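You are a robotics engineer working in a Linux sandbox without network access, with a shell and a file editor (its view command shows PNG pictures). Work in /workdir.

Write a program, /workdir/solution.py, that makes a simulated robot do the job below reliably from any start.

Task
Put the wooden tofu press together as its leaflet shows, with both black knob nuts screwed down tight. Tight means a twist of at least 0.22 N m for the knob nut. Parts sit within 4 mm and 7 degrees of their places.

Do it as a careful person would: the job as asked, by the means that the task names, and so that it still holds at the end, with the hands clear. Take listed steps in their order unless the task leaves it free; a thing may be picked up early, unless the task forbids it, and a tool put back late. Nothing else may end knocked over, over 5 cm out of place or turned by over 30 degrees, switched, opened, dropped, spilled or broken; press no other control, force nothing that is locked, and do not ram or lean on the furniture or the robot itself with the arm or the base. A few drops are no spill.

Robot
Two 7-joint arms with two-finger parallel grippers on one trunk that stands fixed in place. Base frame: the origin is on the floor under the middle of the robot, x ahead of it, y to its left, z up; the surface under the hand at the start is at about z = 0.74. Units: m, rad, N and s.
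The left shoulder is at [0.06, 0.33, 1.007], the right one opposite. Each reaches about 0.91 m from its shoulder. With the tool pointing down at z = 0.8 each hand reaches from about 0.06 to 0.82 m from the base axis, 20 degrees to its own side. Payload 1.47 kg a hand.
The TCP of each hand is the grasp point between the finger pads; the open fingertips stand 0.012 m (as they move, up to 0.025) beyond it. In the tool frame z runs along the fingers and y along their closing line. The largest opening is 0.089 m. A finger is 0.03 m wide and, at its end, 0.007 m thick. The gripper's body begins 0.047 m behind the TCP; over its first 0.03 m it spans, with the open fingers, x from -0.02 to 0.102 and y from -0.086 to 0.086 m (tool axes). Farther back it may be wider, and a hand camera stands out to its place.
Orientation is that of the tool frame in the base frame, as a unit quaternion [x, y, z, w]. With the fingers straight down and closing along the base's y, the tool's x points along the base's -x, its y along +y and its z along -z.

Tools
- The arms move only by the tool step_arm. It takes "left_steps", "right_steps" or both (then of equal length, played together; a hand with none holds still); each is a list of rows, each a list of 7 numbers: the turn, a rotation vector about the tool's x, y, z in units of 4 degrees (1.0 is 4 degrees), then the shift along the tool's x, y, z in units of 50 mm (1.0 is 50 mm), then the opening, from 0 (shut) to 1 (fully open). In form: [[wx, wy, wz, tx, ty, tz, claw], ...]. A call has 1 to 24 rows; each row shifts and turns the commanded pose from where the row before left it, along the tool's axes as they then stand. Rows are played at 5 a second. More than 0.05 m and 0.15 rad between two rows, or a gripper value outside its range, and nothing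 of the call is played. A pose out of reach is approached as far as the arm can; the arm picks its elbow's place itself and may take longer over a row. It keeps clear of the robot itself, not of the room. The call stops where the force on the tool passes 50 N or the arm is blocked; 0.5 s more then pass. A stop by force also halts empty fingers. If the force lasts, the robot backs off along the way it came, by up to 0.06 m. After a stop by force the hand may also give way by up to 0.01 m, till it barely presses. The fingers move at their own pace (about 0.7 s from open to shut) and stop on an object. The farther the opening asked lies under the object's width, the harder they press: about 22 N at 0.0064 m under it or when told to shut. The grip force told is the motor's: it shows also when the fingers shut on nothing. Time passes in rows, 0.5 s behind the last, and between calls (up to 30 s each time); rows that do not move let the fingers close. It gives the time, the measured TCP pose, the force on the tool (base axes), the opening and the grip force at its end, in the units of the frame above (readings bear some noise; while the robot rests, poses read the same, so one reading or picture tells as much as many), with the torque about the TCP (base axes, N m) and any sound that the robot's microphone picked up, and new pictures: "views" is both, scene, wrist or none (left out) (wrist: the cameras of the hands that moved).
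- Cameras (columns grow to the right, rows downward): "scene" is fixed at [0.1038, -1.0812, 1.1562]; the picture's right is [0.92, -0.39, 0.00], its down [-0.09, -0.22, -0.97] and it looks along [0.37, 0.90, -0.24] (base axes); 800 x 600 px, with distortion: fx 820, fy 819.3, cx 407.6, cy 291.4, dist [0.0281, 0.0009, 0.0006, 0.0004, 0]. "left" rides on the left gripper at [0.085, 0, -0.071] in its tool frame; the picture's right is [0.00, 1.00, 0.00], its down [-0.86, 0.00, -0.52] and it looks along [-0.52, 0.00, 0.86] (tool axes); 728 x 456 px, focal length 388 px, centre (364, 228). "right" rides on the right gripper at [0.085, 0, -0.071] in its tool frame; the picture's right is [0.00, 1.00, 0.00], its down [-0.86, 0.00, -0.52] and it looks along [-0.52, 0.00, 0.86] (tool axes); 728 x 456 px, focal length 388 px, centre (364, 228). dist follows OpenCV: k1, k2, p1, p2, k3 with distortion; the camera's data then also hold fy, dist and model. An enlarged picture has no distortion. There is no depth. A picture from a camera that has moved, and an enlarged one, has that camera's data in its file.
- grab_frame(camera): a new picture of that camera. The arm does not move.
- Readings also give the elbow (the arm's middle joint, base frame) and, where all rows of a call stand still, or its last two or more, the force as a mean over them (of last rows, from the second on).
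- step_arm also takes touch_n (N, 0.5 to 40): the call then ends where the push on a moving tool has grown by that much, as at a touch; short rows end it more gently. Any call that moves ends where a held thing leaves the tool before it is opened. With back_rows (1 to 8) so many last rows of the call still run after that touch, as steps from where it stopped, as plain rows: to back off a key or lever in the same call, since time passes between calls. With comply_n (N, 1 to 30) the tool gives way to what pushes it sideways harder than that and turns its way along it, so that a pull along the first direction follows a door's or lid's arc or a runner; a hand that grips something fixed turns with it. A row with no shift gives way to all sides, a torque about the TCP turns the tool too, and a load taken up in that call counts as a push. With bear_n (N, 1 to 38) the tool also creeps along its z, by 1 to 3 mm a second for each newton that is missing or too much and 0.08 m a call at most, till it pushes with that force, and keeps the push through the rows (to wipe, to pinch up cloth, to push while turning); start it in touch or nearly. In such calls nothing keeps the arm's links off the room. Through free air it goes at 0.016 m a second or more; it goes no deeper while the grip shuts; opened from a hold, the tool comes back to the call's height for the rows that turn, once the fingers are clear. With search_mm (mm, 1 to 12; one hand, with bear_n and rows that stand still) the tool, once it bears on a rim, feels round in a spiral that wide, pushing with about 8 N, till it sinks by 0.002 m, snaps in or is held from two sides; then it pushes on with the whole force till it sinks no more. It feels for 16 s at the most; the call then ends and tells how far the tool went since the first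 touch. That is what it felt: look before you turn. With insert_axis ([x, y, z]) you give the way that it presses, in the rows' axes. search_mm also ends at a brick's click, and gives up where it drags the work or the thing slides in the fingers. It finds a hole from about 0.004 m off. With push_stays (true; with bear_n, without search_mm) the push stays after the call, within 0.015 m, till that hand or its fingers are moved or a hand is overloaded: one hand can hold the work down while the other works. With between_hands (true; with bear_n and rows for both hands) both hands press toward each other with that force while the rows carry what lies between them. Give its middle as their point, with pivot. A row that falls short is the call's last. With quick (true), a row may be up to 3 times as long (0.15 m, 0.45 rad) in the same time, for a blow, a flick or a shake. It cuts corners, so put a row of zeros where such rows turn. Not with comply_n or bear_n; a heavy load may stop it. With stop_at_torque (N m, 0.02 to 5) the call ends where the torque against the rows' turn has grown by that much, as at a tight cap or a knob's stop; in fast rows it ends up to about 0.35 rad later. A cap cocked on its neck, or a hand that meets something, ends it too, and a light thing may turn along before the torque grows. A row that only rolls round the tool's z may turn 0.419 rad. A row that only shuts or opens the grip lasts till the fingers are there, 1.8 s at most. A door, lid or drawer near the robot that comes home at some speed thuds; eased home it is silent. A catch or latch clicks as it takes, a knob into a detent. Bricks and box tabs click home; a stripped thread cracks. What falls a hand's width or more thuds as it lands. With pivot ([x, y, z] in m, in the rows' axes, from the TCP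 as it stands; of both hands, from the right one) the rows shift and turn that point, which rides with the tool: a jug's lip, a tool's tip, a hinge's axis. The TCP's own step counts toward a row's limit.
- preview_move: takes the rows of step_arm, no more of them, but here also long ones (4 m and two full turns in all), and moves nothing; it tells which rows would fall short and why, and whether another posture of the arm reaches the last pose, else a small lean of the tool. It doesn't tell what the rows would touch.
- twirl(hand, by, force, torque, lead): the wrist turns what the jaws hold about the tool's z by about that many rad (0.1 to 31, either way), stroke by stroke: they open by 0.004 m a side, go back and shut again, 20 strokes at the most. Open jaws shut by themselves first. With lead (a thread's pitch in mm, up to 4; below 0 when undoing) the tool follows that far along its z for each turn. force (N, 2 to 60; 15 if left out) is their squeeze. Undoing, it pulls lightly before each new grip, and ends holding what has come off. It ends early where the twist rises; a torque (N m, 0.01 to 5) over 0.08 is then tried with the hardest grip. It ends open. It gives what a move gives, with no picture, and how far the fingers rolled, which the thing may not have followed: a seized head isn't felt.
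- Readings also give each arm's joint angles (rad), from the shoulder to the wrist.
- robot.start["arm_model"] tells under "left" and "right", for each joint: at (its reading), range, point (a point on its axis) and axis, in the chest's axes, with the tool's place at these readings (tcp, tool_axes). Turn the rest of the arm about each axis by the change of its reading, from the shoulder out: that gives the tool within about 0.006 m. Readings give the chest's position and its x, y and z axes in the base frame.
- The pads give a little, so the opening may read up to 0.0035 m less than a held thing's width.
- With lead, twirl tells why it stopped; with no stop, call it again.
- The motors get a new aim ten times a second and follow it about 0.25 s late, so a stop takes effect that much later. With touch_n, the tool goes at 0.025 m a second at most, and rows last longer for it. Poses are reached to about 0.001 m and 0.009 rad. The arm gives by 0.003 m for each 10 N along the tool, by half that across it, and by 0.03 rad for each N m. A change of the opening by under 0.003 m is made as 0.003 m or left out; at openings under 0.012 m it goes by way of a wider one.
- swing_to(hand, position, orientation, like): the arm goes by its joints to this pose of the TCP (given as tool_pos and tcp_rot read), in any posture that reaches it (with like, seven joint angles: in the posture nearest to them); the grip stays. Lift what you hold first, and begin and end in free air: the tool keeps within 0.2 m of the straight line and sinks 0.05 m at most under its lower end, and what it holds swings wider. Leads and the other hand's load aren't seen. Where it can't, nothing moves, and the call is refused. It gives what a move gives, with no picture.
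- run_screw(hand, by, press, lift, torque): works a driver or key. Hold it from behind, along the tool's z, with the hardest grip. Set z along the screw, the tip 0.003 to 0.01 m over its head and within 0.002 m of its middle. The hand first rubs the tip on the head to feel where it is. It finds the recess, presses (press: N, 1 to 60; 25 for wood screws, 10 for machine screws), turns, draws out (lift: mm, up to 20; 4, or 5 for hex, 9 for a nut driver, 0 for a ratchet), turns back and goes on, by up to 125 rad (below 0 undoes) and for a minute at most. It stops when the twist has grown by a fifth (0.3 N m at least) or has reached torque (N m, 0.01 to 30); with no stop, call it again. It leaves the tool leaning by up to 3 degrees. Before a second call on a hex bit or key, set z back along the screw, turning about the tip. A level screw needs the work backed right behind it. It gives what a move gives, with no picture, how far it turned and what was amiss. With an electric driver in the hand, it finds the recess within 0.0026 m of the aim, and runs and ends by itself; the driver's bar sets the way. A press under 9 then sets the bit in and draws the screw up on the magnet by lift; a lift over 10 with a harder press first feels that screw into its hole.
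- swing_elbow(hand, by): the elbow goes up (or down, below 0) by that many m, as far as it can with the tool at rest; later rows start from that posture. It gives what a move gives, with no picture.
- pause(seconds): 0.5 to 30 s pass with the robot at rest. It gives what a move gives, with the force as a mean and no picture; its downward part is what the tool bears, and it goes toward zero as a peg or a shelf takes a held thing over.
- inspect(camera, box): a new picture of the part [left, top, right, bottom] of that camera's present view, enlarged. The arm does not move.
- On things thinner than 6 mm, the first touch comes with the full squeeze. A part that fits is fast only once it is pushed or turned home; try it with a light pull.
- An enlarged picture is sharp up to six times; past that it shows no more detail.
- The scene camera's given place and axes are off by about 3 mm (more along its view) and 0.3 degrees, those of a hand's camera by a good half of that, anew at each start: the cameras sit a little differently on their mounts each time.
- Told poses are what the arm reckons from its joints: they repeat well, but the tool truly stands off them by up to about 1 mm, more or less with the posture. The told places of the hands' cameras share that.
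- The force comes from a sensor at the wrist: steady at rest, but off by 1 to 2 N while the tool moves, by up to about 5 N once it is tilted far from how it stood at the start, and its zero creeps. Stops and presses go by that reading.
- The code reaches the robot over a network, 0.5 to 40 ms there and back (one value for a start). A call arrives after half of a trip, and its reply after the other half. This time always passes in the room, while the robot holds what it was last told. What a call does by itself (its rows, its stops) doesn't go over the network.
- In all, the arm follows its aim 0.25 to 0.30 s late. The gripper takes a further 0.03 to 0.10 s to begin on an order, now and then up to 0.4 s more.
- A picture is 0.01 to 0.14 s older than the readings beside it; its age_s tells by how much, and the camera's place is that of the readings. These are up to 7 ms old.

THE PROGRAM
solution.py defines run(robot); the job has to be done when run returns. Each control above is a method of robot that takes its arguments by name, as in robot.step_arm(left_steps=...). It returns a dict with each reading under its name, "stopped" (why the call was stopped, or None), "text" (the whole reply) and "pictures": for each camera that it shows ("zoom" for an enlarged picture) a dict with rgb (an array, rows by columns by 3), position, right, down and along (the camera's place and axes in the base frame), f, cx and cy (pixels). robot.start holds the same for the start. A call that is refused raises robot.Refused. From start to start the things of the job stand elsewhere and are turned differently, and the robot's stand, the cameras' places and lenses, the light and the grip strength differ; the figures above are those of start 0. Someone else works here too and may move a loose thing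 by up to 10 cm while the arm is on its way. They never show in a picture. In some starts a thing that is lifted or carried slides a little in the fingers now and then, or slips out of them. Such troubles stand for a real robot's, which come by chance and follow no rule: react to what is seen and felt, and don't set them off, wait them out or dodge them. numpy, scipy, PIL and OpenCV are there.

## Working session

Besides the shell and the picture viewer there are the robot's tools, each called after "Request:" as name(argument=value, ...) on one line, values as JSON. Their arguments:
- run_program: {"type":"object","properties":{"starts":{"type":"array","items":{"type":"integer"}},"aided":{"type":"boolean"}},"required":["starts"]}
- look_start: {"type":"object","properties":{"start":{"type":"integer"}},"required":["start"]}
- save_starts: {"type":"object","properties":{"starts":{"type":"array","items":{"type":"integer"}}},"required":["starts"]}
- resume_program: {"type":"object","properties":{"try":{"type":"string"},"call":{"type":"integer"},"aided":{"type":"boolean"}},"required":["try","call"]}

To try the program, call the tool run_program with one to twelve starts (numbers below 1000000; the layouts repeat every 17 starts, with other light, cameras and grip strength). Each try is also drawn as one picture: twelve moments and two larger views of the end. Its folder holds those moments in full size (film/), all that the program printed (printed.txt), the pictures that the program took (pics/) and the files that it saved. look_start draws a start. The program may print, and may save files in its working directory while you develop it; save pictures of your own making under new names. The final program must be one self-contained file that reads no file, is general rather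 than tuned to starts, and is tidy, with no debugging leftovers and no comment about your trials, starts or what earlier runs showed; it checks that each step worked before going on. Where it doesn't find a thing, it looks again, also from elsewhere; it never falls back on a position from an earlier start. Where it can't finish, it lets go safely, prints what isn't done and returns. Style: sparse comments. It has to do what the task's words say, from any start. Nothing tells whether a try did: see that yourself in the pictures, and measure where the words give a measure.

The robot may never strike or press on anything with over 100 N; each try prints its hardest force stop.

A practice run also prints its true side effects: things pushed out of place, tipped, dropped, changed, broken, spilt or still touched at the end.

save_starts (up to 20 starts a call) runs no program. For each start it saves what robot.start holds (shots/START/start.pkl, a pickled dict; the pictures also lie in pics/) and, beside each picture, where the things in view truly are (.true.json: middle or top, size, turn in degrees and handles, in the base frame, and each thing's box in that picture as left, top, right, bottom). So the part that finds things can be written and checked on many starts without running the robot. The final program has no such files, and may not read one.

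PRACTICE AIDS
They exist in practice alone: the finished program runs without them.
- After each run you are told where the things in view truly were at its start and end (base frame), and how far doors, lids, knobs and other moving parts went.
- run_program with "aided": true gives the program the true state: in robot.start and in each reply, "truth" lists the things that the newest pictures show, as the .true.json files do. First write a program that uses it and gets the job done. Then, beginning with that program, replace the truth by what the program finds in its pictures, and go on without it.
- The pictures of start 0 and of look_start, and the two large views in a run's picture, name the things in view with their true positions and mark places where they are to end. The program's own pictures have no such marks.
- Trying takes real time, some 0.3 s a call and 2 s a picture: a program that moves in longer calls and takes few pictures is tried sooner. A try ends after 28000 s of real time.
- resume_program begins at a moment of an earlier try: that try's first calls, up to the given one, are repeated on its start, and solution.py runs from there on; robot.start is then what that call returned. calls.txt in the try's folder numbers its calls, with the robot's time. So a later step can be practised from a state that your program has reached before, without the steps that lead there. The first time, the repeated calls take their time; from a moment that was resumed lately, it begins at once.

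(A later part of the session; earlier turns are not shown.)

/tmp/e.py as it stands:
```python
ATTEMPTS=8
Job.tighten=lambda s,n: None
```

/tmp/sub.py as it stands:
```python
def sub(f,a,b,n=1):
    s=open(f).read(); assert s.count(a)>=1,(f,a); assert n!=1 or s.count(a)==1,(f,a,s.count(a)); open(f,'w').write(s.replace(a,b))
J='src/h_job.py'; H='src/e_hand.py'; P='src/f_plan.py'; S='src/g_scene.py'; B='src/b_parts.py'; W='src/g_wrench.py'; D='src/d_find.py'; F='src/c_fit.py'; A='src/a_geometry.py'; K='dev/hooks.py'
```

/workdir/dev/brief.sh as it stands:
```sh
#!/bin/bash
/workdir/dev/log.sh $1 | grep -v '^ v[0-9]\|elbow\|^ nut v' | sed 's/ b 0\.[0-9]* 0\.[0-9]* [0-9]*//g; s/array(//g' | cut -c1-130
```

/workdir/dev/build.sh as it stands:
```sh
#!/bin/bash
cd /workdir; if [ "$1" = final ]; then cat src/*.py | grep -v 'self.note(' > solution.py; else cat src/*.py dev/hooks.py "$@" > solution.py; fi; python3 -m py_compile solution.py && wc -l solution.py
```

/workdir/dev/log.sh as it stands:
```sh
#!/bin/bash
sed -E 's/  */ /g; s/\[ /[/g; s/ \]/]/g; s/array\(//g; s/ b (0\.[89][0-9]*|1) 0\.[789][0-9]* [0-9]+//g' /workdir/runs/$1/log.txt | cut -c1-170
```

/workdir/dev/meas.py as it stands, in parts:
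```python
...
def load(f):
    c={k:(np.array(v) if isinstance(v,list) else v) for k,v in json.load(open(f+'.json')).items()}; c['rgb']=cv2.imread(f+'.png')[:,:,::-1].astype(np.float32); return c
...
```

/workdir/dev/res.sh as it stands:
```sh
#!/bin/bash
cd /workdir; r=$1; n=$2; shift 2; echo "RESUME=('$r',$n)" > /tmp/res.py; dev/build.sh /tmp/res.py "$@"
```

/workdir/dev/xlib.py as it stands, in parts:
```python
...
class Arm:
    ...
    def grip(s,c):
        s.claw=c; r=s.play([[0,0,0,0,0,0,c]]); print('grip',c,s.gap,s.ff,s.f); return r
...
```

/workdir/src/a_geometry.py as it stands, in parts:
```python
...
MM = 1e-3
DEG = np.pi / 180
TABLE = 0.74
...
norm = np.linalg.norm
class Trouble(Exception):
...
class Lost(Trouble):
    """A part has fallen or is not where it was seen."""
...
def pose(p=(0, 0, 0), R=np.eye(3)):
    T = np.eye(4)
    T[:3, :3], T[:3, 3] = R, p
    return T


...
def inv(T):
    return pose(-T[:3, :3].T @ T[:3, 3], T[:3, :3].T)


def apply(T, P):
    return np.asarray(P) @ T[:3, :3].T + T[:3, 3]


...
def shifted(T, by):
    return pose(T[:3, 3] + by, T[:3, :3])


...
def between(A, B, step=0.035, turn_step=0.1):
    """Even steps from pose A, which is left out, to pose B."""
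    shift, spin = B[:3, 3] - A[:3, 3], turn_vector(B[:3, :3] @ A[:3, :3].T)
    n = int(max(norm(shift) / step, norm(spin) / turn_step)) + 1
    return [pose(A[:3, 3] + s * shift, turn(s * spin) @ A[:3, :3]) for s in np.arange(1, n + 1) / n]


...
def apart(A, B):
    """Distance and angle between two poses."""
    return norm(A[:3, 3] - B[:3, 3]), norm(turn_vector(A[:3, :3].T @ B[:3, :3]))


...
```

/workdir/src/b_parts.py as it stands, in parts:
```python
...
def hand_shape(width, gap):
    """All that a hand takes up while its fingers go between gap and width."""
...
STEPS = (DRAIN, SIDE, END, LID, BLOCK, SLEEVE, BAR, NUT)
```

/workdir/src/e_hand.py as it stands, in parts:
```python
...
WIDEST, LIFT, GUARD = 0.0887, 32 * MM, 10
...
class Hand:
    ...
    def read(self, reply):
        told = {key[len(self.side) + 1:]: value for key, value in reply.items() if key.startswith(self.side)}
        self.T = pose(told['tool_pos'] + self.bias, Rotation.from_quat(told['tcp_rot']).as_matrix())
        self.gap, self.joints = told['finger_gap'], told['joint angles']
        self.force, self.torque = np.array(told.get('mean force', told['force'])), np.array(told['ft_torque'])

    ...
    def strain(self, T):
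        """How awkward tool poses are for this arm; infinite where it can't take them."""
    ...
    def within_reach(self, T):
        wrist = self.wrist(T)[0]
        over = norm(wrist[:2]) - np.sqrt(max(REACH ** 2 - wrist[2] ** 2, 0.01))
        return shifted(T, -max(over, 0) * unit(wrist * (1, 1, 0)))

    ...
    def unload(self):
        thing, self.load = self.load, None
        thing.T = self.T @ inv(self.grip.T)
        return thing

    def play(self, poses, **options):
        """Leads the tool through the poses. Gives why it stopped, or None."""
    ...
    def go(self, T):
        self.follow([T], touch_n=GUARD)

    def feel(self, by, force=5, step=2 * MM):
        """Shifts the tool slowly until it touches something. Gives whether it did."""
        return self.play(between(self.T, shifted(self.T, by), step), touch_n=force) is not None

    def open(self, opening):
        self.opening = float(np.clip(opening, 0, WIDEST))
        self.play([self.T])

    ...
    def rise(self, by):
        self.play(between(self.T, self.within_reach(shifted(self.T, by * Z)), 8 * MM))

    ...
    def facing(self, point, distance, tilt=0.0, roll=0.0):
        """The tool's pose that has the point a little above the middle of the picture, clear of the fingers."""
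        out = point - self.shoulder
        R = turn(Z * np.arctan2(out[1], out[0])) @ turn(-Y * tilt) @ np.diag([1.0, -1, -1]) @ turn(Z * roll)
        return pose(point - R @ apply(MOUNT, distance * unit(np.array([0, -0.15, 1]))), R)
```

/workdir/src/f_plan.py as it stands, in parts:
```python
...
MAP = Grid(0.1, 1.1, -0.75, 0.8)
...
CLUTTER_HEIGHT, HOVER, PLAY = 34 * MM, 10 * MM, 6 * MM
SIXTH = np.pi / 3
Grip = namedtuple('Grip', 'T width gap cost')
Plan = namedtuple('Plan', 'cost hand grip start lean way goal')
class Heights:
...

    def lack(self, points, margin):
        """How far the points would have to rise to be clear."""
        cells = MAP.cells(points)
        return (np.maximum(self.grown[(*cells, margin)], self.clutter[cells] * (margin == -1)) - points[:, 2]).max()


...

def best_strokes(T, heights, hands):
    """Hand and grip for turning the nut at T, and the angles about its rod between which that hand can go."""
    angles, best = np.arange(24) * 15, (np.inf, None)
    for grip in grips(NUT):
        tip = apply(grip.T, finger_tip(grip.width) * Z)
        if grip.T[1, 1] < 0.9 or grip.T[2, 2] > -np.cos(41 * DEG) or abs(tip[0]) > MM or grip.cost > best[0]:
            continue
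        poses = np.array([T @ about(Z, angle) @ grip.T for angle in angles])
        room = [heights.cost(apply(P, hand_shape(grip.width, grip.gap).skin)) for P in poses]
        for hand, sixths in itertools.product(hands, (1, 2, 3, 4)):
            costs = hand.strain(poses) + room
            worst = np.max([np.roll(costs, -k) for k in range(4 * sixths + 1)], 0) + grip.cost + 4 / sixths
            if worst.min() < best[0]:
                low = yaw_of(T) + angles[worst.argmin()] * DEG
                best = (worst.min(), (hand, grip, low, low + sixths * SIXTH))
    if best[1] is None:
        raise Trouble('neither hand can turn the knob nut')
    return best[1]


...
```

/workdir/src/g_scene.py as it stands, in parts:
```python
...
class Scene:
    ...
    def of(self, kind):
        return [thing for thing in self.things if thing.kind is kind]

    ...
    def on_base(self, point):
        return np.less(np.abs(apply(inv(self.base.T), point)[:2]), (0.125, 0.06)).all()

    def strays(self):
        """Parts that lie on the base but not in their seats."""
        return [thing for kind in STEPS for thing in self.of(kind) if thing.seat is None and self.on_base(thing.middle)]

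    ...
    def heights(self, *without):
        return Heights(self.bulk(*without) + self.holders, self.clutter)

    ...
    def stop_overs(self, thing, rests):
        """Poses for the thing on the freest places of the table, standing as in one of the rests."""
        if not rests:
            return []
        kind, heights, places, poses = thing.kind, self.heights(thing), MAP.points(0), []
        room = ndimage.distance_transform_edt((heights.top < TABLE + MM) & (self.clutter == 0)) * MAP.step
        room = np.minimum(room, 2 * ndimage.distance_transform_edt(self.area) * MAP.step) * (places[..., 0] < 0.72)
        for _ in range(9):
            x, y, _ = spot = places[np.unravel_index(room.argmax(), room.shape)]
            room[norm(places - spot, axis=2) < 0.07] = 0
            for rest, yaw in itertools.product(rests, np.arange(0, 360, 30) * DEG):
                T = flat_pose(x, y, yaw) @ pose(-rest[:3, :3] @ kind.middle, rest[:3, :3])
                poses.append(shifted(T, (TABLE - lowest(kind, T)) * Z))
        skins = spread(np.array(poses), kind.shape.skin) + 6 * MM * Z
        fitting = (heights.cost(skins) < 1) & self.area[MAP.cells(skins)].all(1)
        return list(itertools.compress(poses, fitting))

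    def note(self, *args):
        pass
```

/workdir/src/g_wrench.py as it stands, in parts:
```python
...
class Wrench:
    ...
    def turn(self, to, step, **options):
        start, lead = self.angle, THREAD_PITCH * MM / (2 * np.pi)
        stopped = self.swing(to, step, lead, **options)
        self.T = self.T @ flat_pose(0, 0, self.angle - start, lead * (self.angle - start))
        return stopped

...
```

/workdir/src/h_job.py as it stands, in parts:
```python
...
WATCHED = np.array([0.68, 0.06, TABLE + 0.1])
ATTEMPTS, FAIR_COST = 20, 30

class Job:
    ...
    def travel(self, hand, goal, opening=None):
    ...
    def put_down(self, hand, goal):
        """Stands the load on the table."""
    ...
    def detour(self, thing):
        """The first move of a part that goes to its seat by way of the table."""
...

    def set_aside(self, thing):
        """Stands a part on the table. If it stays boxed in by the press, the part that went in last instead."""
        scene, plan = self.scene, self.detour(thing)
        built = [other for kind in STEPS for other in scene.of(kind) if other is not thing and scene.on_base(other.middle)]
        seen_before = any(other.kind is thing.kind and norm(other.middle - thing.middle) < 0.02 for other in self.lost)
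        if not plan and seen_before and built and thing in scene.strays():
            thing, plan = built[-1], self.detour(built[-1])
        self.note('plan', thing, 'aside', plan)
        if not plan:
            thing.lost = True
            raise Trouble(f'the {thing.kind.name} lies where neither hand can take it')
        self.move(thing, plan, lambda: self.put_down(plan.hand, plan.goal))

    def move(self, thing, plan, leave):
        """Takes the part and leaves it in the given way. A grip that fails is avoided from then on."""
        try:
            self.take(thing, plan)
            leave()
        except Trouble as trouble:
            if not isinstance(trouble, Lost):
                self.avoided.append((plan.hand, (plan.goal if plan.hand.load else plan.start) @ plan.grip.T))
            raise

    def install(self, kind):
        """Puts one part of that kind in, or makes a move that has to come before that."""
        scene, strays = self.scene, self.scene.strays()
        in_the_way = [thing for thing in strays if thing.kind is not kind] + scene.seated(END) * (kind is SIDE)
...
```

```bash
cd /workdir; python3 - <<'E'
exec(open('/tmp/sub.py').read())
sub(P,'''    def lack(self, points, margin):''','''    def room(self):
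        """How far each place is from anything that stands on the table."""
        return ndimage.distance_transform_edt((self.top < TABLE + MM) & (self.clutter < TABLE + MM)) * MAP.step

    def lack(self, points, margin):''')
sub(S,'''        room = ndimage.distance_transform_edt((heights.top < TABLE + MM) & (self.clutter == 0)) * MAP.step
        room = np.minimum(room, 2 * ndimage.distance_transform_edt(self.area) * MAP.step) * (places[..., 0] < 0.72)
''','''        room = np.minimum(heights.room(), 2 * ndimage.distance_transform_edt(self.area) * MAP.step)
        room *= places[..., 0] < 0.72
''')
sub(P,'''def best_strokes(''','''def best_drag(thing, heights, bare, hands):
    """Hand, pose and level shift for closed fingertips that draw a part by its top to where it has more room."""
    skin, tips = apply(thing.T, thing.kind.shape.skin), hand_shape(0, 0).skin
    top = max(skin[np.argsort(norm((skin - thing.middle)[:, :2], axis=1))[:12]], key=lambda point: point[2])
    room, best = np.minimum(heights.room(), 0.03), (np.inf, None)
    for angle, length in itertools.product(range(0, 360, 20), (0.025, 0.05)):
        by = turn(Z * angle * DEG) @ X * length
        cells = MAP.cells(skin + by)
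        if not bare[cells].all() or any(heights.lack(skin + s * by + 5 * MM * Z, 0) > 0 for s in (0.25, 0.5, 0.75, 1)):
            continue
        crowded = 20 * norm((top + by - HANDY)[:2]) - 300 * (room[cells].mean() + room[cells].min())
        for hand, tilt, roll in itertools.product(hands, (0, 15, 30, 45), np.arange(-2, 2.1, 0.5)):
            R = hand.facing(top, 0, tilt * DEG, roll)[:3, :3]
            points = tips @ R.T
            T = pose(top - points[points[:, 2] < points[:, 2].min() + 1.5 * MM].mean(0), R)
            cost = crowded + max(hand.strain(T), hand.strain(shifted(T, by + LIFT * Z)))
            if cost < best[0]:
                cost += max(heights.cost(points + T[:3, 3] + s * by) for s in (0, 0.5, 1))
                best = min(best, (cost, (hand, T, by)), key=first)
    return best[1]


def best_strokes(''')
sub(P,'''SIXTH = np.pi / 3
''','''SIXTH, HANDY = np.pi / 3, np.array([0.55, 0.03, TABLE])
''')
s=open(J).read(); a=s.index('    def set_aside(self'); b=s.index('    def move(self')
s=s[:a]+'''    def set_aside(self, thing):
        """Stands a part on the table. One that can't be gripped is drawn clear, or the press round it is taken apart."""
        scene, plan = self.scene, self.detour(thing)
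        drag = None if plan or thing.seat is not None else best_drag(thing, scene.heights(thing), scene.bare, self.hands)
        built = [other for kind in STEPS for other in scene.of(kind) if other is not thing and scene.on_base(other.middle)]
        seen_before = sum(other.kind is thing.kind and norm(other.middle - thing.middle) < 0.02 for other in self.lost)
        if not plan and built and thing in scene.strays() and seen_before > 2 * bool(drag):
            thing, plan, drag = built[-1], self.detour(built[-1]), None
        self.note('plan', thing, 'aside', plan)
        if plan:
            return self.move(thing, plan, lambda: self.put_down(plan.hand, plan.goal))
        thing.lost = True
        if drag:
            self.drag(thing, *drag)
        raise Trouble(f'the {thing.kind.name} lay where neither hand could take it')

    def drag(self, thing, hand, T, by):
        self.note('drag', hand.side, T[:3, 3] * 1e3, np.arccos(-T[2, 2]) / DEG, by * 1e3)
        self.travel(hand, hand.within_reach(shifted(T, LIFT * Z)), MM)
        hand.go(shifted(T, HOVER * Z))
        if hand.feel(-2 * HOVER * Z, 2.5, MM):
            hand.play(between(hand.T, shifted(hand.T, by), 4 * MM), bear_n=5)
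            thing.T = shifted(thing.T, by)
        hand.rise(LIFT)

'''+s[b:]
open(J,'w').write(s)
sub(J,'ATTEMPTS, FAIR_COST = 20, 30','ATTEMPTS, FAIR_COST = 30, 30')
E
echo "ATTEMPTS=4
Job.tighten=lambda s,n: None" > /tmp/e.py; dev/res.sh 060_start54 458 /tmp/e.py
```

```text
2335 solution.py
```

Request:
resume_program(try="060_start54", call=458)

```text
start 54: the program ran to its end; ended at 1201 s after 188 calls; force stops 0; side effects: none; picture: runs/061_start54/film.png
truly, at the start (base frame, m): tofu press base middle [0.605, 0.114, 0.811], turned -97.0 degrees; ribbed drain board middle [0.461, 0.398, 0.749], turned 61.0 degrees; grooved side board middle [0.6, 0.366, 0.779], turned -86.0 degrees; end board middle [0.556, 0.313, 0.774], turned -86.0 degrees; grooved side board middle [0.648, 0.369, 0.779], turned -86.0 degrees; end board middle [0.549, 0.412, 0.774], turned -86.0 degrees; pressing lid middle [0.469, -0.173, 0.767], turned -77.0 degrees; round pressing block middle [0.445, 0.147, 0.753], turned -111.0 degrees; stop sleeve middle [0.599, -0.151, 0.79], turned 66.0 degrees; stop sleeve middle [0.573, -0.209, 0.79], turned 66.0 degrees; cross bar middle [0.387, 0.087, 0.749], turned -88.0 degrees; knob nut middle [0.649, -0.068, 0.749], turned -119.0 degrees; knob nut middle [0.75, -0.102, 0.749], turned -86.0 degrees; green tea mooncake middle [0.567, -0.345, 0.761], turned -75.0 degrees; cooling board middle [0.522, -0.345, 0.745], turned -90.0 degrees; green peg stand middle [0.586, -0.18, 0.755], turned -114.0 degrees
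truly, at the end (base frame, m): tofu press base middle [0.605, 0.114, 0.811], turned -96.0 degrees; grooved side board middle [0.641, 0.109, 0.785], turned -97.0 degrees; end board middle [0.598, 0.049, 0.79], turned -6.0 degrees; grooved side board middle [0.57, 0.117, 0.785], turned 84.0 degrees; end board middle [0.613, 0.177, 0.79], turned -6.0 degrees; pressing lid middle [0.605, 0.113, 0.804], turned -96.0 degrees; round pressing block middle [0.605, 0.113, 0.831], turned 168.0 degrees; stop sleeve middle [0.618, 0.218, 0.804], turned 45.0 degrees; stop sleeve middle [0.594, 0.009, 0.804], turned -165.0 degrees; cross bar middle [0.606, 0.114, 0.854], turned -96.0 degrees; knob nut middle [0.617, 0.218, 0.879], turned 174.0 degrees; knob nut middle [0.594, 0.009, 0.879], turned -111.0 degrees; silver divider middle [0.517, 0.635, 0.784], turned -90.0 degrees; red gift box left front ear middle [0.401, -0.507, 0.741], turned to -0.0 degrees (shut 90.0, open 0.0); red gift box front wall middle [0.401, -0.62, 0.741], turned to 0.0 degrees (shut 90.0, open 0.0); silver divider middle [0.552, 0.635, 0.784], turned -90.0 degrees
truly, parts that move: red gift box left front ear turns from 90 (shut) to 0 (open) degrees: -0 at the start, -0 to -0 on the way, -0 at the end; red gift box front wall turns from 90 (shut) to 0 (open) degrees: 0 at the start, 0 to 0 on the way, 0 at the end; red gift box left outer wall turns from 90 (shut) to 0 (open) degrees: -0 at the start, -0 to -0 on the way, -0 at the end; red gift box left inner wall turns from 90 (shut) to 0 (open) degrees: 0 at the start, 0 to 0 on the way, 0 at the end
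Trouble: the cross bar lay where neither hand could take it
Not done: 2 knob nut to tighten
```

```bash
cd /workdir; dev/brief.sh 061_start54 | head -12 | cut -c1-140; cp -r src old/src_v6; dev/build.sh
```

```text
@460
PLAN cross bar [519.97 108.8 749.] aside None
 drag right [514.5, 119.0, 784.9] 15.0 [-38.3, -32.1, 0.0]
Trouble: the cross bar lay where neither hand could take it h 0.8 h 0.86
 IN side0 v4 0.94 n197 [0.4 -0.1 1.4] [-2.5 0.4 -0.3]
 IN side1 v4 0.89 n329 [-0.4 0.6 0.3] [0.9 -0.5 -0.2]
 IN end 0 v4 0.85 n170 [0.9 -0.1 1.4] [2.1 -0.4 -0.4]
 IN end 1 v4 0.89 n169 [0.6 -0.8 0.6] [-2.2 -0.3 0.9]
 spots cross bar (0.73, 486.0, 77.0, 750.0) (0.66, 480.0, 61.0, 822.0) (0.65, 480.0, 128.0, 829.0) (0.56, 477.0, -4.0, 829.0) (0.5
 located v7 cross bar 0.94 ([483., 79., 749.]), [-0., -0., 1.]))
@533
2332 solution.py
```

Request:
run_program(starts=[56,57,58,59,60,61])

```text
start 56: the program ran to its end; ended at 1419 s after 731 calls; force stops 0; side effects: none; picture: runs/062_start56/film.png
truly, at the start (base frame, m): tofu press base middle [0.63, 0.091, 0.811], turned -88.0 degrees; ribbed drain board middle [0.444, 0.366, 0.749], turned 101.0 degrees; grooved side board middle [0.646, 0.342, 0.779], turned -92.0 degrees; end board middle [0.596, 0.294, 0.774], turned -92.0 degrees; grooved side board middle [0.694, 0.34, 0.779], turned -92.0 degrees; end board middle [0.599, 0.394, 0.774], turned -92.0 degrees; pressing lid middle [0.497, -0.122, 0.767], turned -2.0 degrees; round pressing block middle [0.74, -0.019, 0.753], turned -119.0 degrees; stop sleeve middle [0.675, -0.113, 0.79], turned 105.0 degrees; stop sleeve middle [0.691, -0.175, 0.79], turned 105.0 degrees; cross bar middle [0.461, 0.145, 0.749], turned 58.0 degrees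; knob nut middle [0.471, -0.031, 0.749], turned -9.0 degrees; knob nut middle [0.448, -0.25, 0.749], turned 37.0 degrees; baked mooncake middle [0.527, -0.345, 0.761], turned -100.0 degrees; cooling board middle [0.572, -0.345, 0.745], turned -90.0 degrees; green tea mooncake middle [0.617, -0.345, 0.761], turned -75.0 degrees
truly, at the end (base frame, m): tofu press base middle [0.626, 0.101, 0.811], turned -89.0 degrees; grooved side board middle [0.662, 0.102, 0.785], turned -89.0 degrees; end board middle [0.627, 0.035, 0.79], turned 1.0 degrees; grooved side board middle [0.59, 0.1, 0.785], turned 91.0 degrees; end board middle [0.624, 0.166, 0.79], turned 1.0 degrees; pressing lid middle [0.626, 0.1, 0.804], turned 91.0 degrees; round pressing block middle [0.626, 0.1, 0.831], turned -88.0 degrees; stop sleeve middle [0.624, 0.206, 0.804], turned 106.0 degrees; stop sleeve middle [0.627, -0.004, 0.804], turned 91.0 degrees; cross bar middle [0.626, 0.101, 0.854], turned 91.0 degrees; knob nut middle [0.623, 0.206, 0.872], turned 57.0 degrees; knob nut middle [0.628, -0.004, 0.872], turned -2.0 degrees; silver divider middle [0.567, 0.635, 0.784], turned -90.0 degrees; silver divider middle [0.602, 0.635, 0.784], turned -90.0 degrees; red gift box left inner wall middle [0.535, -0.44, 0.741], turned to 0.0 degrees (shut 90.0, open 0.0); copper divider middle [0.637, 0.635, 0.784], turned -90.0 degrees
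truly, parts that move: red gift box left front ear turns from 90 (shut) to 0 (open) degrees: -0 at the start, -0 to -0 on the way, -0 at the end; red gift box left inner wall turns from 90 (shut) to 0 (open) degrees: 0 at the start, 0 to 0 on the way, 0 at the end
The press is together and both knob nuts are tight.

start 57: the program ran to its end; ended at 1870 s after 1068 calls; force stops 0; side effects: none; picture: runs/062_start57/film.png
truly, at the start (base frame, m): tofu press base middle [0.721, 0.112, 0.811], turned 111.0 degrees; ribbed drain board middle [0.496, 0.374, 0.749], turned 69.0 degrees; grooved side board middle [0.692, 0.355, 0.779], turned -90.0 degrees; end board middle [0.644, 0.305, 0.774], turned -90.0 degrees; grooved side board middle [0.74, 0.355, 0.779], turned -90.0 degrees; end board middle [0.644, 0.405, 0.774], turned -90.0 degrees; pressing lid middle [0.564, 0.056, 0.767], turned 98.0 degrees; round pressing block middle [0.864, -0.149, 0.753], turned 35.0 degrees; stop sleeve middle [0.723, -0.133, 0.79], turned 100.0 degrees; stop sleeve middle [0.735, -0.196, 0.79], turned 100.0 degrees; cross bar middle [0.473, 0.135, 0.749], turned -101.0 degrees; knob nut middle [0.592, -0.068, 0.749], turned 12.0 degrees; knob nut middle [0.524, -0.062, 0.749], turned 73.0 degrees; baked mooncake middle [0.577, -0.345, 0.761], turned -100.0 degrees
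truly, at the end (base frame, m): tofu press base middle [0.709, 0.114, 0.811], turned 109.0 degrees; grooved side board middle [0.743, 0.125, 0.785], turned -72.0 degrees; end board middle [0.729, 0.052, 0.79], turned 18.0 degrees; grooved side board middle [0.674, 0.102, 0.785], turned 108.0 degrees; end board middle [0.688, 0.175, 0.79], turned 19.0 degrees; pressing lid middle [0.71, 0.113, 0.804], turned 108.0 degrees; round pressing block middle [0.71, 0.113, 0.831], turned 39.0 degrees; stop sleeve middle [0.676, 0.213, 0.804], turned 33.0 degrees; stop sleeve middle [0.742, 0.014, 0.804], turned 120.0 degrees; cross bar middle [0.708, 0.113, 0.854], turned 108.0 degrees; knob nut middle [0.742, 0.014, 0.872], turned 76.0 degrees; knob nut middle [0.675, 0.213, 0.872], turned -93.0 degrees; red gift box left front ear middle [0.501, -0.507, 0.741], turned to -0.0 degrees (shut 90.0, open 0.0); red gift box front wall middle [0.501, -0.62, 0.741], turned to 0.0 degrees (shut 90.0, open 0.0); silver divider middle [0.617, 0.635, 0.784], turned -90.0 degrees; red gift box left outer wall middle [0.585, -0.501, 0.741], turned to -0.0 degrees (shut 90.0, open 0.0)
truly, parts that move: red gift box left front ear turns from 90 (shut) to 0 (open) degrees: -0 at the start, -0 to -0 on the way, -0 at the end; red gift box front wall turns from 90 (shut) to 0 (open) degrees: 0 at the start, 0 to 0 on the way, 0 at the end; red gift box left outer wall turns from 90 (shut) to 0 (open) degrees: -0 at the start, -0 to -0 on the way, -0 at the end; red gift box left inner wall turns from 90 (shut) to 0 (open) degrees: 0 at the start, 0 to 0 on the way, 0 at the end
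Trouble: the end board slipped out of the fingers
Trouble: the sleeve is not where it was seen
The press is together and both knob nuts are tight.

start 58: the program ran to its end; ended at 1563 s after 829 calls; force stops 0; side effects: none; picture: runs/062_start58/film.png
truly, at the start (base frame, m): tofu press base middle [0.703, 0.058, 0.811], turned -113.0 degrees; ribbed drain board middle [0.512, 0.337, 0.749], turned -101.0 degrees; grooved side board middle [0.725, 0.309, 0.779], turned -87.0 degrees; end board middle [0.679, 0.256, 0.774], turned -87.0 degrees; grooved side board middle [0.773, 0.311, 0.779], turned -87.0 degrees; end board middle [0.675, 0.356, 0.774], turned -87.0 degrees; pressing lid middle [0.523, -0.17, 0.767], turned 65.0 degrees; round pressing block middle [0.886, -0.25, 0.753], turned 101.0 degrees; stop sleeve middle [0.732, -0.152, 0.79], turned 95.0 degrees; stop sleeve middle [0.738, -0.216, 0.79], turned 95.0 degrees; cross bar middle [0.547, 0.133, 0.749], turned 91.0 degrees; knob nut middle [0.611, -0.238, 0.749], turned 100.0 degrees; knob nut middle [0.77, -0.303, 0.749], turned 173.0 degrees; baked mooncake middle [0.577, -0.395, 0.761], turned -100.0 degrees; cooling board middle [0.622, -0.395, 0.745], turned -90.0 degrees; green tea mooncake middle [0.667, -0.395, 0.761], turned -75.0 degrees
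truly, at the end (base frame, m): tofu press base middle [0.689, 0.066, 0.811], turned -110.0 degrees; grooved side board middle [0.656, 0.079, 0.785], turned 70.0 degrees; end board middle [0.667, 0.005, 0.79], turned -20.0 degrees; grooved side board middle [0.723, 0.053, 0.785], turned -110.0 degrees; end board middle [0.712, 0.127, 0.79], turned 160.0 degrees; pressing lid middle [0.69, 0.068, 0.804], turned 70.0 degrees; round pressing block middle [0.69, 0.068, 0.831], turned 156.0 degrees; stop sleeve middle [0.726, 0.164, 0.804], turned 60.0 degrees; stop sleeve middle [0.652, -0.032, 0.804], turned 121.0 degrees; cross bar middle [0.689, 0.066, 0.854], turned 70.0 degrees; knob nut middle [0.726, 0.165, 0.872], turned 36.0 degrees; knob nut middle [0.653, -0.032, 0.872], turned 141.0 degrees; red gift box left front ear middle [0.502, -0.557, 0.741], turned to -0.0 degrees (shut 90.0, open 0.0); silver divider middle [0.617, 0.585, 0.784], turned -90.0 degrees; red gift box front wall middle [0.501, -0.67, 0.741], turned to 0.0 degrees (shut 90.0, open 0.0); silver divider middle [0.652, 0.585, 0.784], turned -90.0 degrees
truly, parts that move: red gift box left front ear turns from 90 (shut) to 0 (open) degrees: -0 at the start, -0 to -0 on the way, -0 at the end; red gift box front wall turns from 90 (shut) to 0 (open) degrees: 0 at the start, 0 to 0 on the way, 0 at the end; red gift box left inner wall turns from 90 (shut) to 0 (open) degrees: 0 at the start, 0 to 0 on the way, 0 at the end; red gift box left wall top turns from 90 (shut) to 0 (open) degrees: 0 at the start, 0 to 0 on the way, 0 at the end
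The press is together and both knob nuts are tight.

start 59: the program ran to its end; ended at 1488 s after 757 calls; force stops 0; side effects: none; picture: runs/062_start59/film.png
truly, at the start (base frame, m): tofu press base middle [0.659, 0.034, 0.811], turned -78.0 degrees; ribbed drain board middle [0.5, 0.332, 0.749], turned 43.0 degrees; grooved side board middle [0.662, 0.288, 0.779], turned -103.0 degrees; end board middle [0.604, 0.25, 0.774], turned -103.0 degrees; grooved side board middle [0.709, 0.277, 0.779], turned -103.0 degrees; end board middle [0.627, 0.348, 0.774], turned -103.0 degrees; pressing lid middle [0.479, -0.237, 0.767], turned 90.0 degrees; round pressing block middle [0.428, -0.1, 0.753], turned -172.0 degrees; stop sleeve middle [0.602, -0.154, 0.79], turned 96.0 degrees; stop sleeve middle [0.609, -0.218, 0.79], turned 96.0 degrees; cross bar middle [0.482, 0.123, 0.749], turned -90.0 degrees; knob nut middle [0.527, -0.047, 0.749], turned -179.0 degrees; knob nut middle [0.691, -0.226, 0.749], turned 132.0 degrees; green peg stand middle [0.606, -0.186, 0.755], turned -84.0 degrees; baked mooncake middle [0.527, -0.395, 0.761], turned -100.0 degrees; green tea mooncake middle [0.617, -0.395, 0.761], turned -75.0 degrees
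truly, at the end (base frame, m): tofu press base middle [0.655, 0.035, 0.811], turned -80.0 degrees; grooved side board middle [0.62, 0.028, 0.785], turned 100.0 degrees; end board middle [0.666, -0.029, 0.79], turned 10.0 degrees; grooved side board middle [0.691, 0.041, 0.785], turned -80.0 degrees; end board middle [0.644, 0.098, 0.79], turned -170.0 degrees; pressing lid middle [0.656, 0.035, 0.804], turned 100.0 degrees; round pressing block middle [0.656, 0.034, 0.831], turned 48.0 degrees; stop sleeve middle [0.637, 0.139, 0.804], turned -140.0 degrees; stop sleeve middle [0.673, -0.068, 0.804], turned 122.0 degrees; cross bar middle [0.654, 0.035, 0.854], turned 100.0 degrees; knob nut middle [0.637, 0.138, 0.872], turned -8.0 degrees; knob nut middle [0.673, -0.068, 0.872], turned -98.0 degrees; silver divider middle [0.567, 0.585, 0.784], turned -90.0 degrees; red gift box left front ear middle [0.452, -0.557, 0.741], turned to -0.0 degrees (shut 90.0, open 0.0); silver divider middle [0.602, 0.585, 0.784], turned -90.0 degrees; red gift box front wall middle [0.451, -0.67, 0.741], turned to 0.0 degrees (shut 90.0, open 0.0)
truly, parts that move: red gift box left front ear turns from 90 (shut) to 0 (open) degrees: -0 at the start, -0 to -0 on the way, -0 at the end; red gift box front wall turns from 90 (shut) to 0 (open) degrees: 0 at the start, 0 to 0 on the way, 0 at the end; red gift box left wall top turns from 90 (shut) to 0 (open) degrees: 0 at the start, 0 to 0 on the way, 0 at the end
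The press is together and both knob nuts are tight.

start 60: the program ran to its end; ended at 1457 s after 771 calls; force stops 0; side effects: none; picture: runs/062_start60/film.png
truly, at the start (base frame, m): tofu press base middle [0.686, 0.08, 0.811], turned 87.0 degrees; ribbed drain board middle [0.486, 0.346, 0.749], turned -106.0 degrees; grooved side board middle [0.668, 0.339, 0.779], turned -104.0 degrees; end board middle [0.609, 0.303, 0.774], turned -104.0 degrees; grooved side board middle [0.715, 0.327, 0.779], turned -104.0 degrees; end board middle [0.634, 0.399, 0.774], turned -104.0 degrees; pressing lid middle [0.562, -0.213, 0.767], turned 151.0 degrees; round pressing block middle [0.84, -0.168, 0.753], turned 91.0 degrees; stop sleeve middle [0.692, -0.113, 0.79], turned 76.0 degrees; stop sleeve middle [0.676, -0.175, 0.79], turned 76.0 degrees; cross bar middle [0.524, 0.08, 0.749], turned -67.0 degrees; knob nut middle [0.516, -0.074, 0.749], turned -101.0 degrees; knob nut middle [0.74, -0.266, 0.749], turned -158.0 degrees; baked mooncake middle [0.527, -0.345, 0.761], turned -100.0 degrees; cooling board middle [0.572, -0.345, 0.745], turned -90.0 degrees; green tea mooncake middle [0.617, -0.345, 0.761], turned -75.0 degrees
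truly, at the end (base frame, m): tofu press base middle [0.682, 0.083, 0.811], turned 85.0 degrees; grooved side board middle [0.718, 0.079, 0.785], turned -95.0 degrees; end board middle [0.688, 0.147, 0.79], turned -4.0 degrees; grooved side board middle [0.647, 0.085, 0.785], turned 85.0 degrees; end board middle [0.678, 0.017, 0.79], turned 175.0 degrees; pressing lid middle [0.683, 0.083, 0.804], turned 85.0 degrees; round pressing block middle [0.683, 0.082, 0.831], turned 70.0 degrees; stop sleeve middle [0.691, 0.188, 0.804], turned -20.0 degrees; stop sleeve middle [0.674, -0.021, 0.804], turned -169.0 degrees; cross bar middle [0.682, 0.084, 0.854], turned 85.0 degrees; knob nut middle [0.691, 0.187, 0.872], turned -129.0 degrees; knob nut middle [0.674, -0.022, 0.872], turned 175.0 degrees; red gift box left front ear middle [0.451, -0.507, 0.741], turned to -0.0 degrees (shut 90.0, open 0.0); red gift box front wall middle [0.451, -0.62, 0.741], turned to 0.0 degrees (shut 90.0, open 0.0); silver divider middle [0.567, 0.635, 0.784], turned -90.0 degrees; silver divider middle [0.602, 0.635, 0.784], turned -90.0 degrees
truly, parts that move: red gift box left front ear turns from 90 (shut) to 0 (open) degrees: -0 at the start, -0 to -0 on the way, -0 at the end; red gift box front wall turns from 90 (shut) to 0 (open) degrees: 0 at the start, 0 to 0 on the way, 0 at the end
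The press is together and both knob nuts are tight.

start 61: the program ran to its end; ended at 1515 s after 910 calls; force stops 0; side effects: none; picture: runs/062_start61/film.png
truly, at the start (base frame, m): tofu press base middle [0.696, 0.151, 0.811], turned 2.0 degrees; ribbed drain board middle [0.535, 0.366, 0.749], turned 2.0 degrees; grooved side board middle [0.691, 0.361, 0.779], turned -98.0 degrees; end board middle [0.637, 0.318, 0.774], turned -98.0 degrees; grooved side board middle [0.739, 0.355, 0.779], turned -98.0 degrees; end board middle [0.651, 0.417, 0.774], turned -98.0 degrees; pressing lid middle [0.562, -0.16, 0.767], turned 117.0 degrees; round pressing block middle [0.63, -0.038, 0.753], turned -3.0 degrees; stop sleeve middle [0.753, -0.133, 0.79], turned 97.0 degrees; stop sleeve middle [0.761, -0.197, 0.79], turned 97.0 degrees; cross bar middle [0.5, 0.192, 0.749], turned -81.0 degrees; knob nut middle [0.667, -0.186, 0.749], turned 29.0 degrees; knob nut middle [0.809, -0.064, 0.749], turned 115.0 degrees; green drying rack middle [0.691, 0.361, 0.751], turned -98.0 degrees; baked mooncake middle [0.577, -0.345, 0.761], turned -100.0 degrees
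truly, at the end (base frame, m): tofu press base middle [0.691, 0.163, 0.811], turned 1.0 degrees; grooved side board middle [0.691, 0.199, 0.785], turned 1.0 degrees; end board middle [0.626, 0.162, 0.79], turned 91.0 degrees; grooved side board middle [0.691, 0.126, 0.785], turned -179.0 degrees; end board middle [0.756, 0.163, 0.79], turned -89.0 degrees; pressing lid middle [0.693, 0.162, 0.804], turned 1.0 degrees; round pressing block middle [0.693, 0.163, 0.831], turned -2.0 degrees; stop sleeve middle [0.796, 0.165, 0.804], turned 129.0 degrees; stop sleeve middle [0.585, 0.161, 0.804], turned 144.0 degrees; cross bar middle [0.69, 0.162, 0.854], turned -180.0 degrees; knob nut middle [0.586, 0.161, 0.872], turned 72.0 degrees; knob nut middle [0.796, 0.164, 0.872], turned 104.0 degrees; red gift box left front ear middle [0.501, -0.507, 0.741], turned to -0.0 degrees (shut 90.0, open 0.0); red gift box front wall middle [0.501, -0.62, 0.741], turned to 0.0 degrees (shut 90.0, open 0.0); silver divider middle [0.617, 0.635, 0.784], turned -90.0 degrees; red gift box left outer wall middle [0.585, -0.501, 0.741], turned to -0.0 degrees (shut 90.0, open 0.0)
truly, parts that move: red gift box left front ear turns from 90 (shut) to 0 (open) degrees: -0 at the start, -0 to -0 on the way, -0 at the end; red gift box front wall turns from 90 (shut) to 0 (open) degrees: 0 at the start, 0 to 0 on the way, 0 at the end; red gift box left inner wall turns from 90 (shut) to 0 (open) degrees: 0 at the start, 0 to 0 on the way, 0 at the end; red gift box left outer wall turns from 90 (shut) to 0 (open) degrees: -0 at the start, -0 to -0 on the way, -0 at the end
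The press is together and both knob nuts are tight.
```

View /workdir/runs/062_start58/film.png

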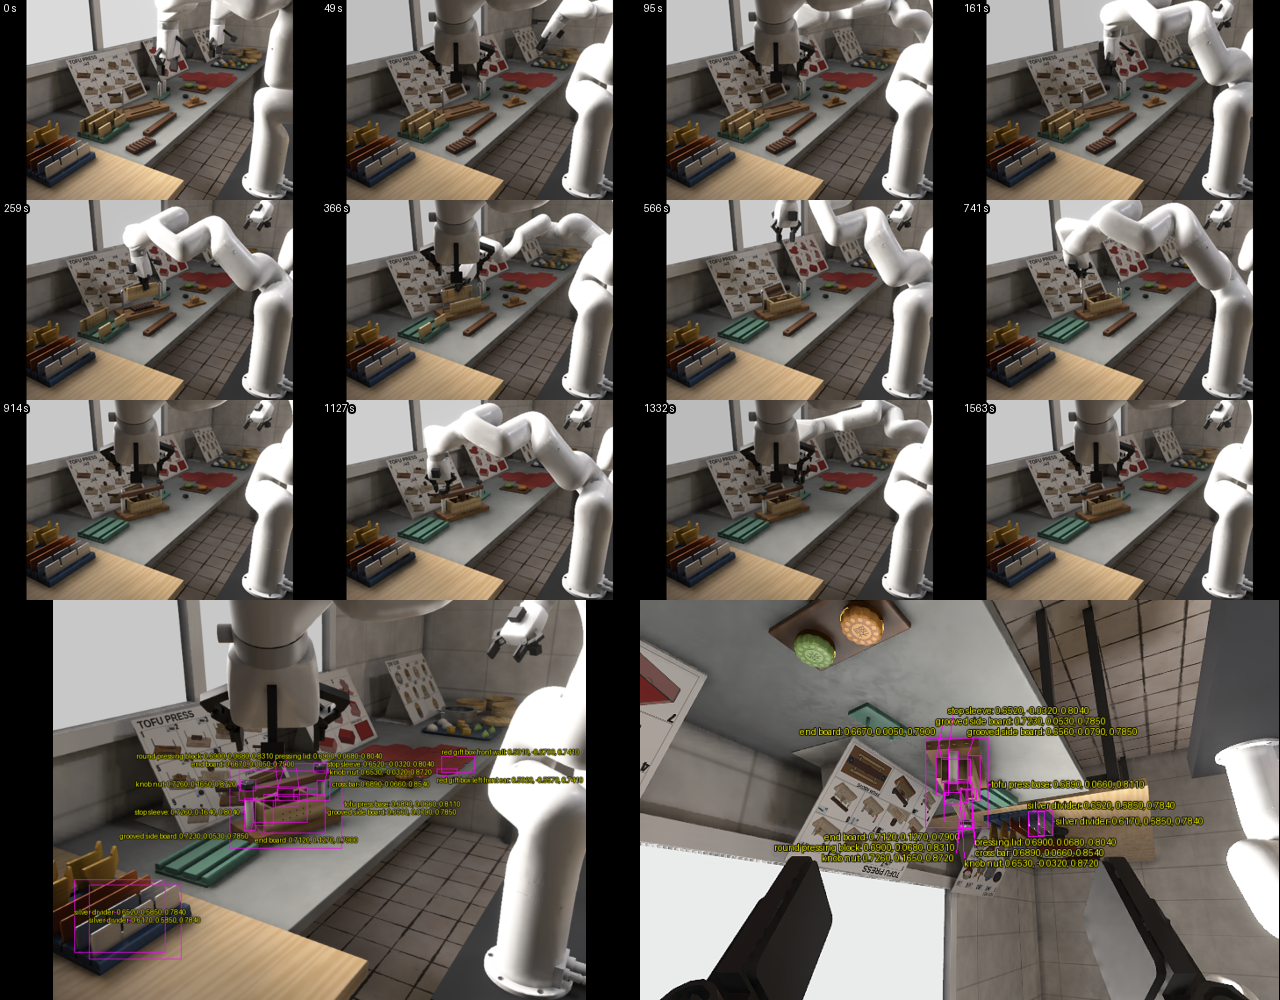

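```bash
cd /workdir; cat > /tmp/d2.py <<'E'
_run3=run
NEAR={}
_play3=Hand.play
def play3(self,poses,**o):
    d=self.load and not getattr(self.load,'dropped',0) and NEAR.get(self.load.kind.name)
    if d and not hasattr(self.load,'r'): self.load.r=d.pop(0)
    r=self.load and getattr(self.load,'r',None)
    if r:
        for k,T in enumerate(poses):
            p=apply(inv(JOB.scene.base.T)@T@inv(self.grip.T),self.load.kind.middle)
            if norm(np.maximum(np.abs(p[:2])-(.1,.03),0))<r:
                self.load.r=None; _play3(self,poses[:k+1],**o); t=self.unload(); t.lost=True; self.open(self.grip.gap)
                raise Lost(f'INJECTED {t.kind.name} at {(p*1e3).round()}')
    return _play3(self,poses,**o)
Hand.play=play3
Job.tighten=lambda s,n: None
ATTEMPTS=14
def run(robot):
    g=np.random.default_rng(int(abs(robot.start['left_tool_pos'][0]*1e4+robot.start['right_tool_pos'][1]*1e7)))
    parts=[k.name for k in STEPS for _ in range(k.count)]
    for k in STEPS: NEAR[k.name]=[None]*k.count
    for i in g.choice(len(parts),2,replace=False):
        NEAR[parts[i]][i-parts.index(parts[i])]=float(g.uniform(.002,.05))
    _run3(robot)
E
dev/build.sh /tmp/d2.py
```

```text
2356 solution.py
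```

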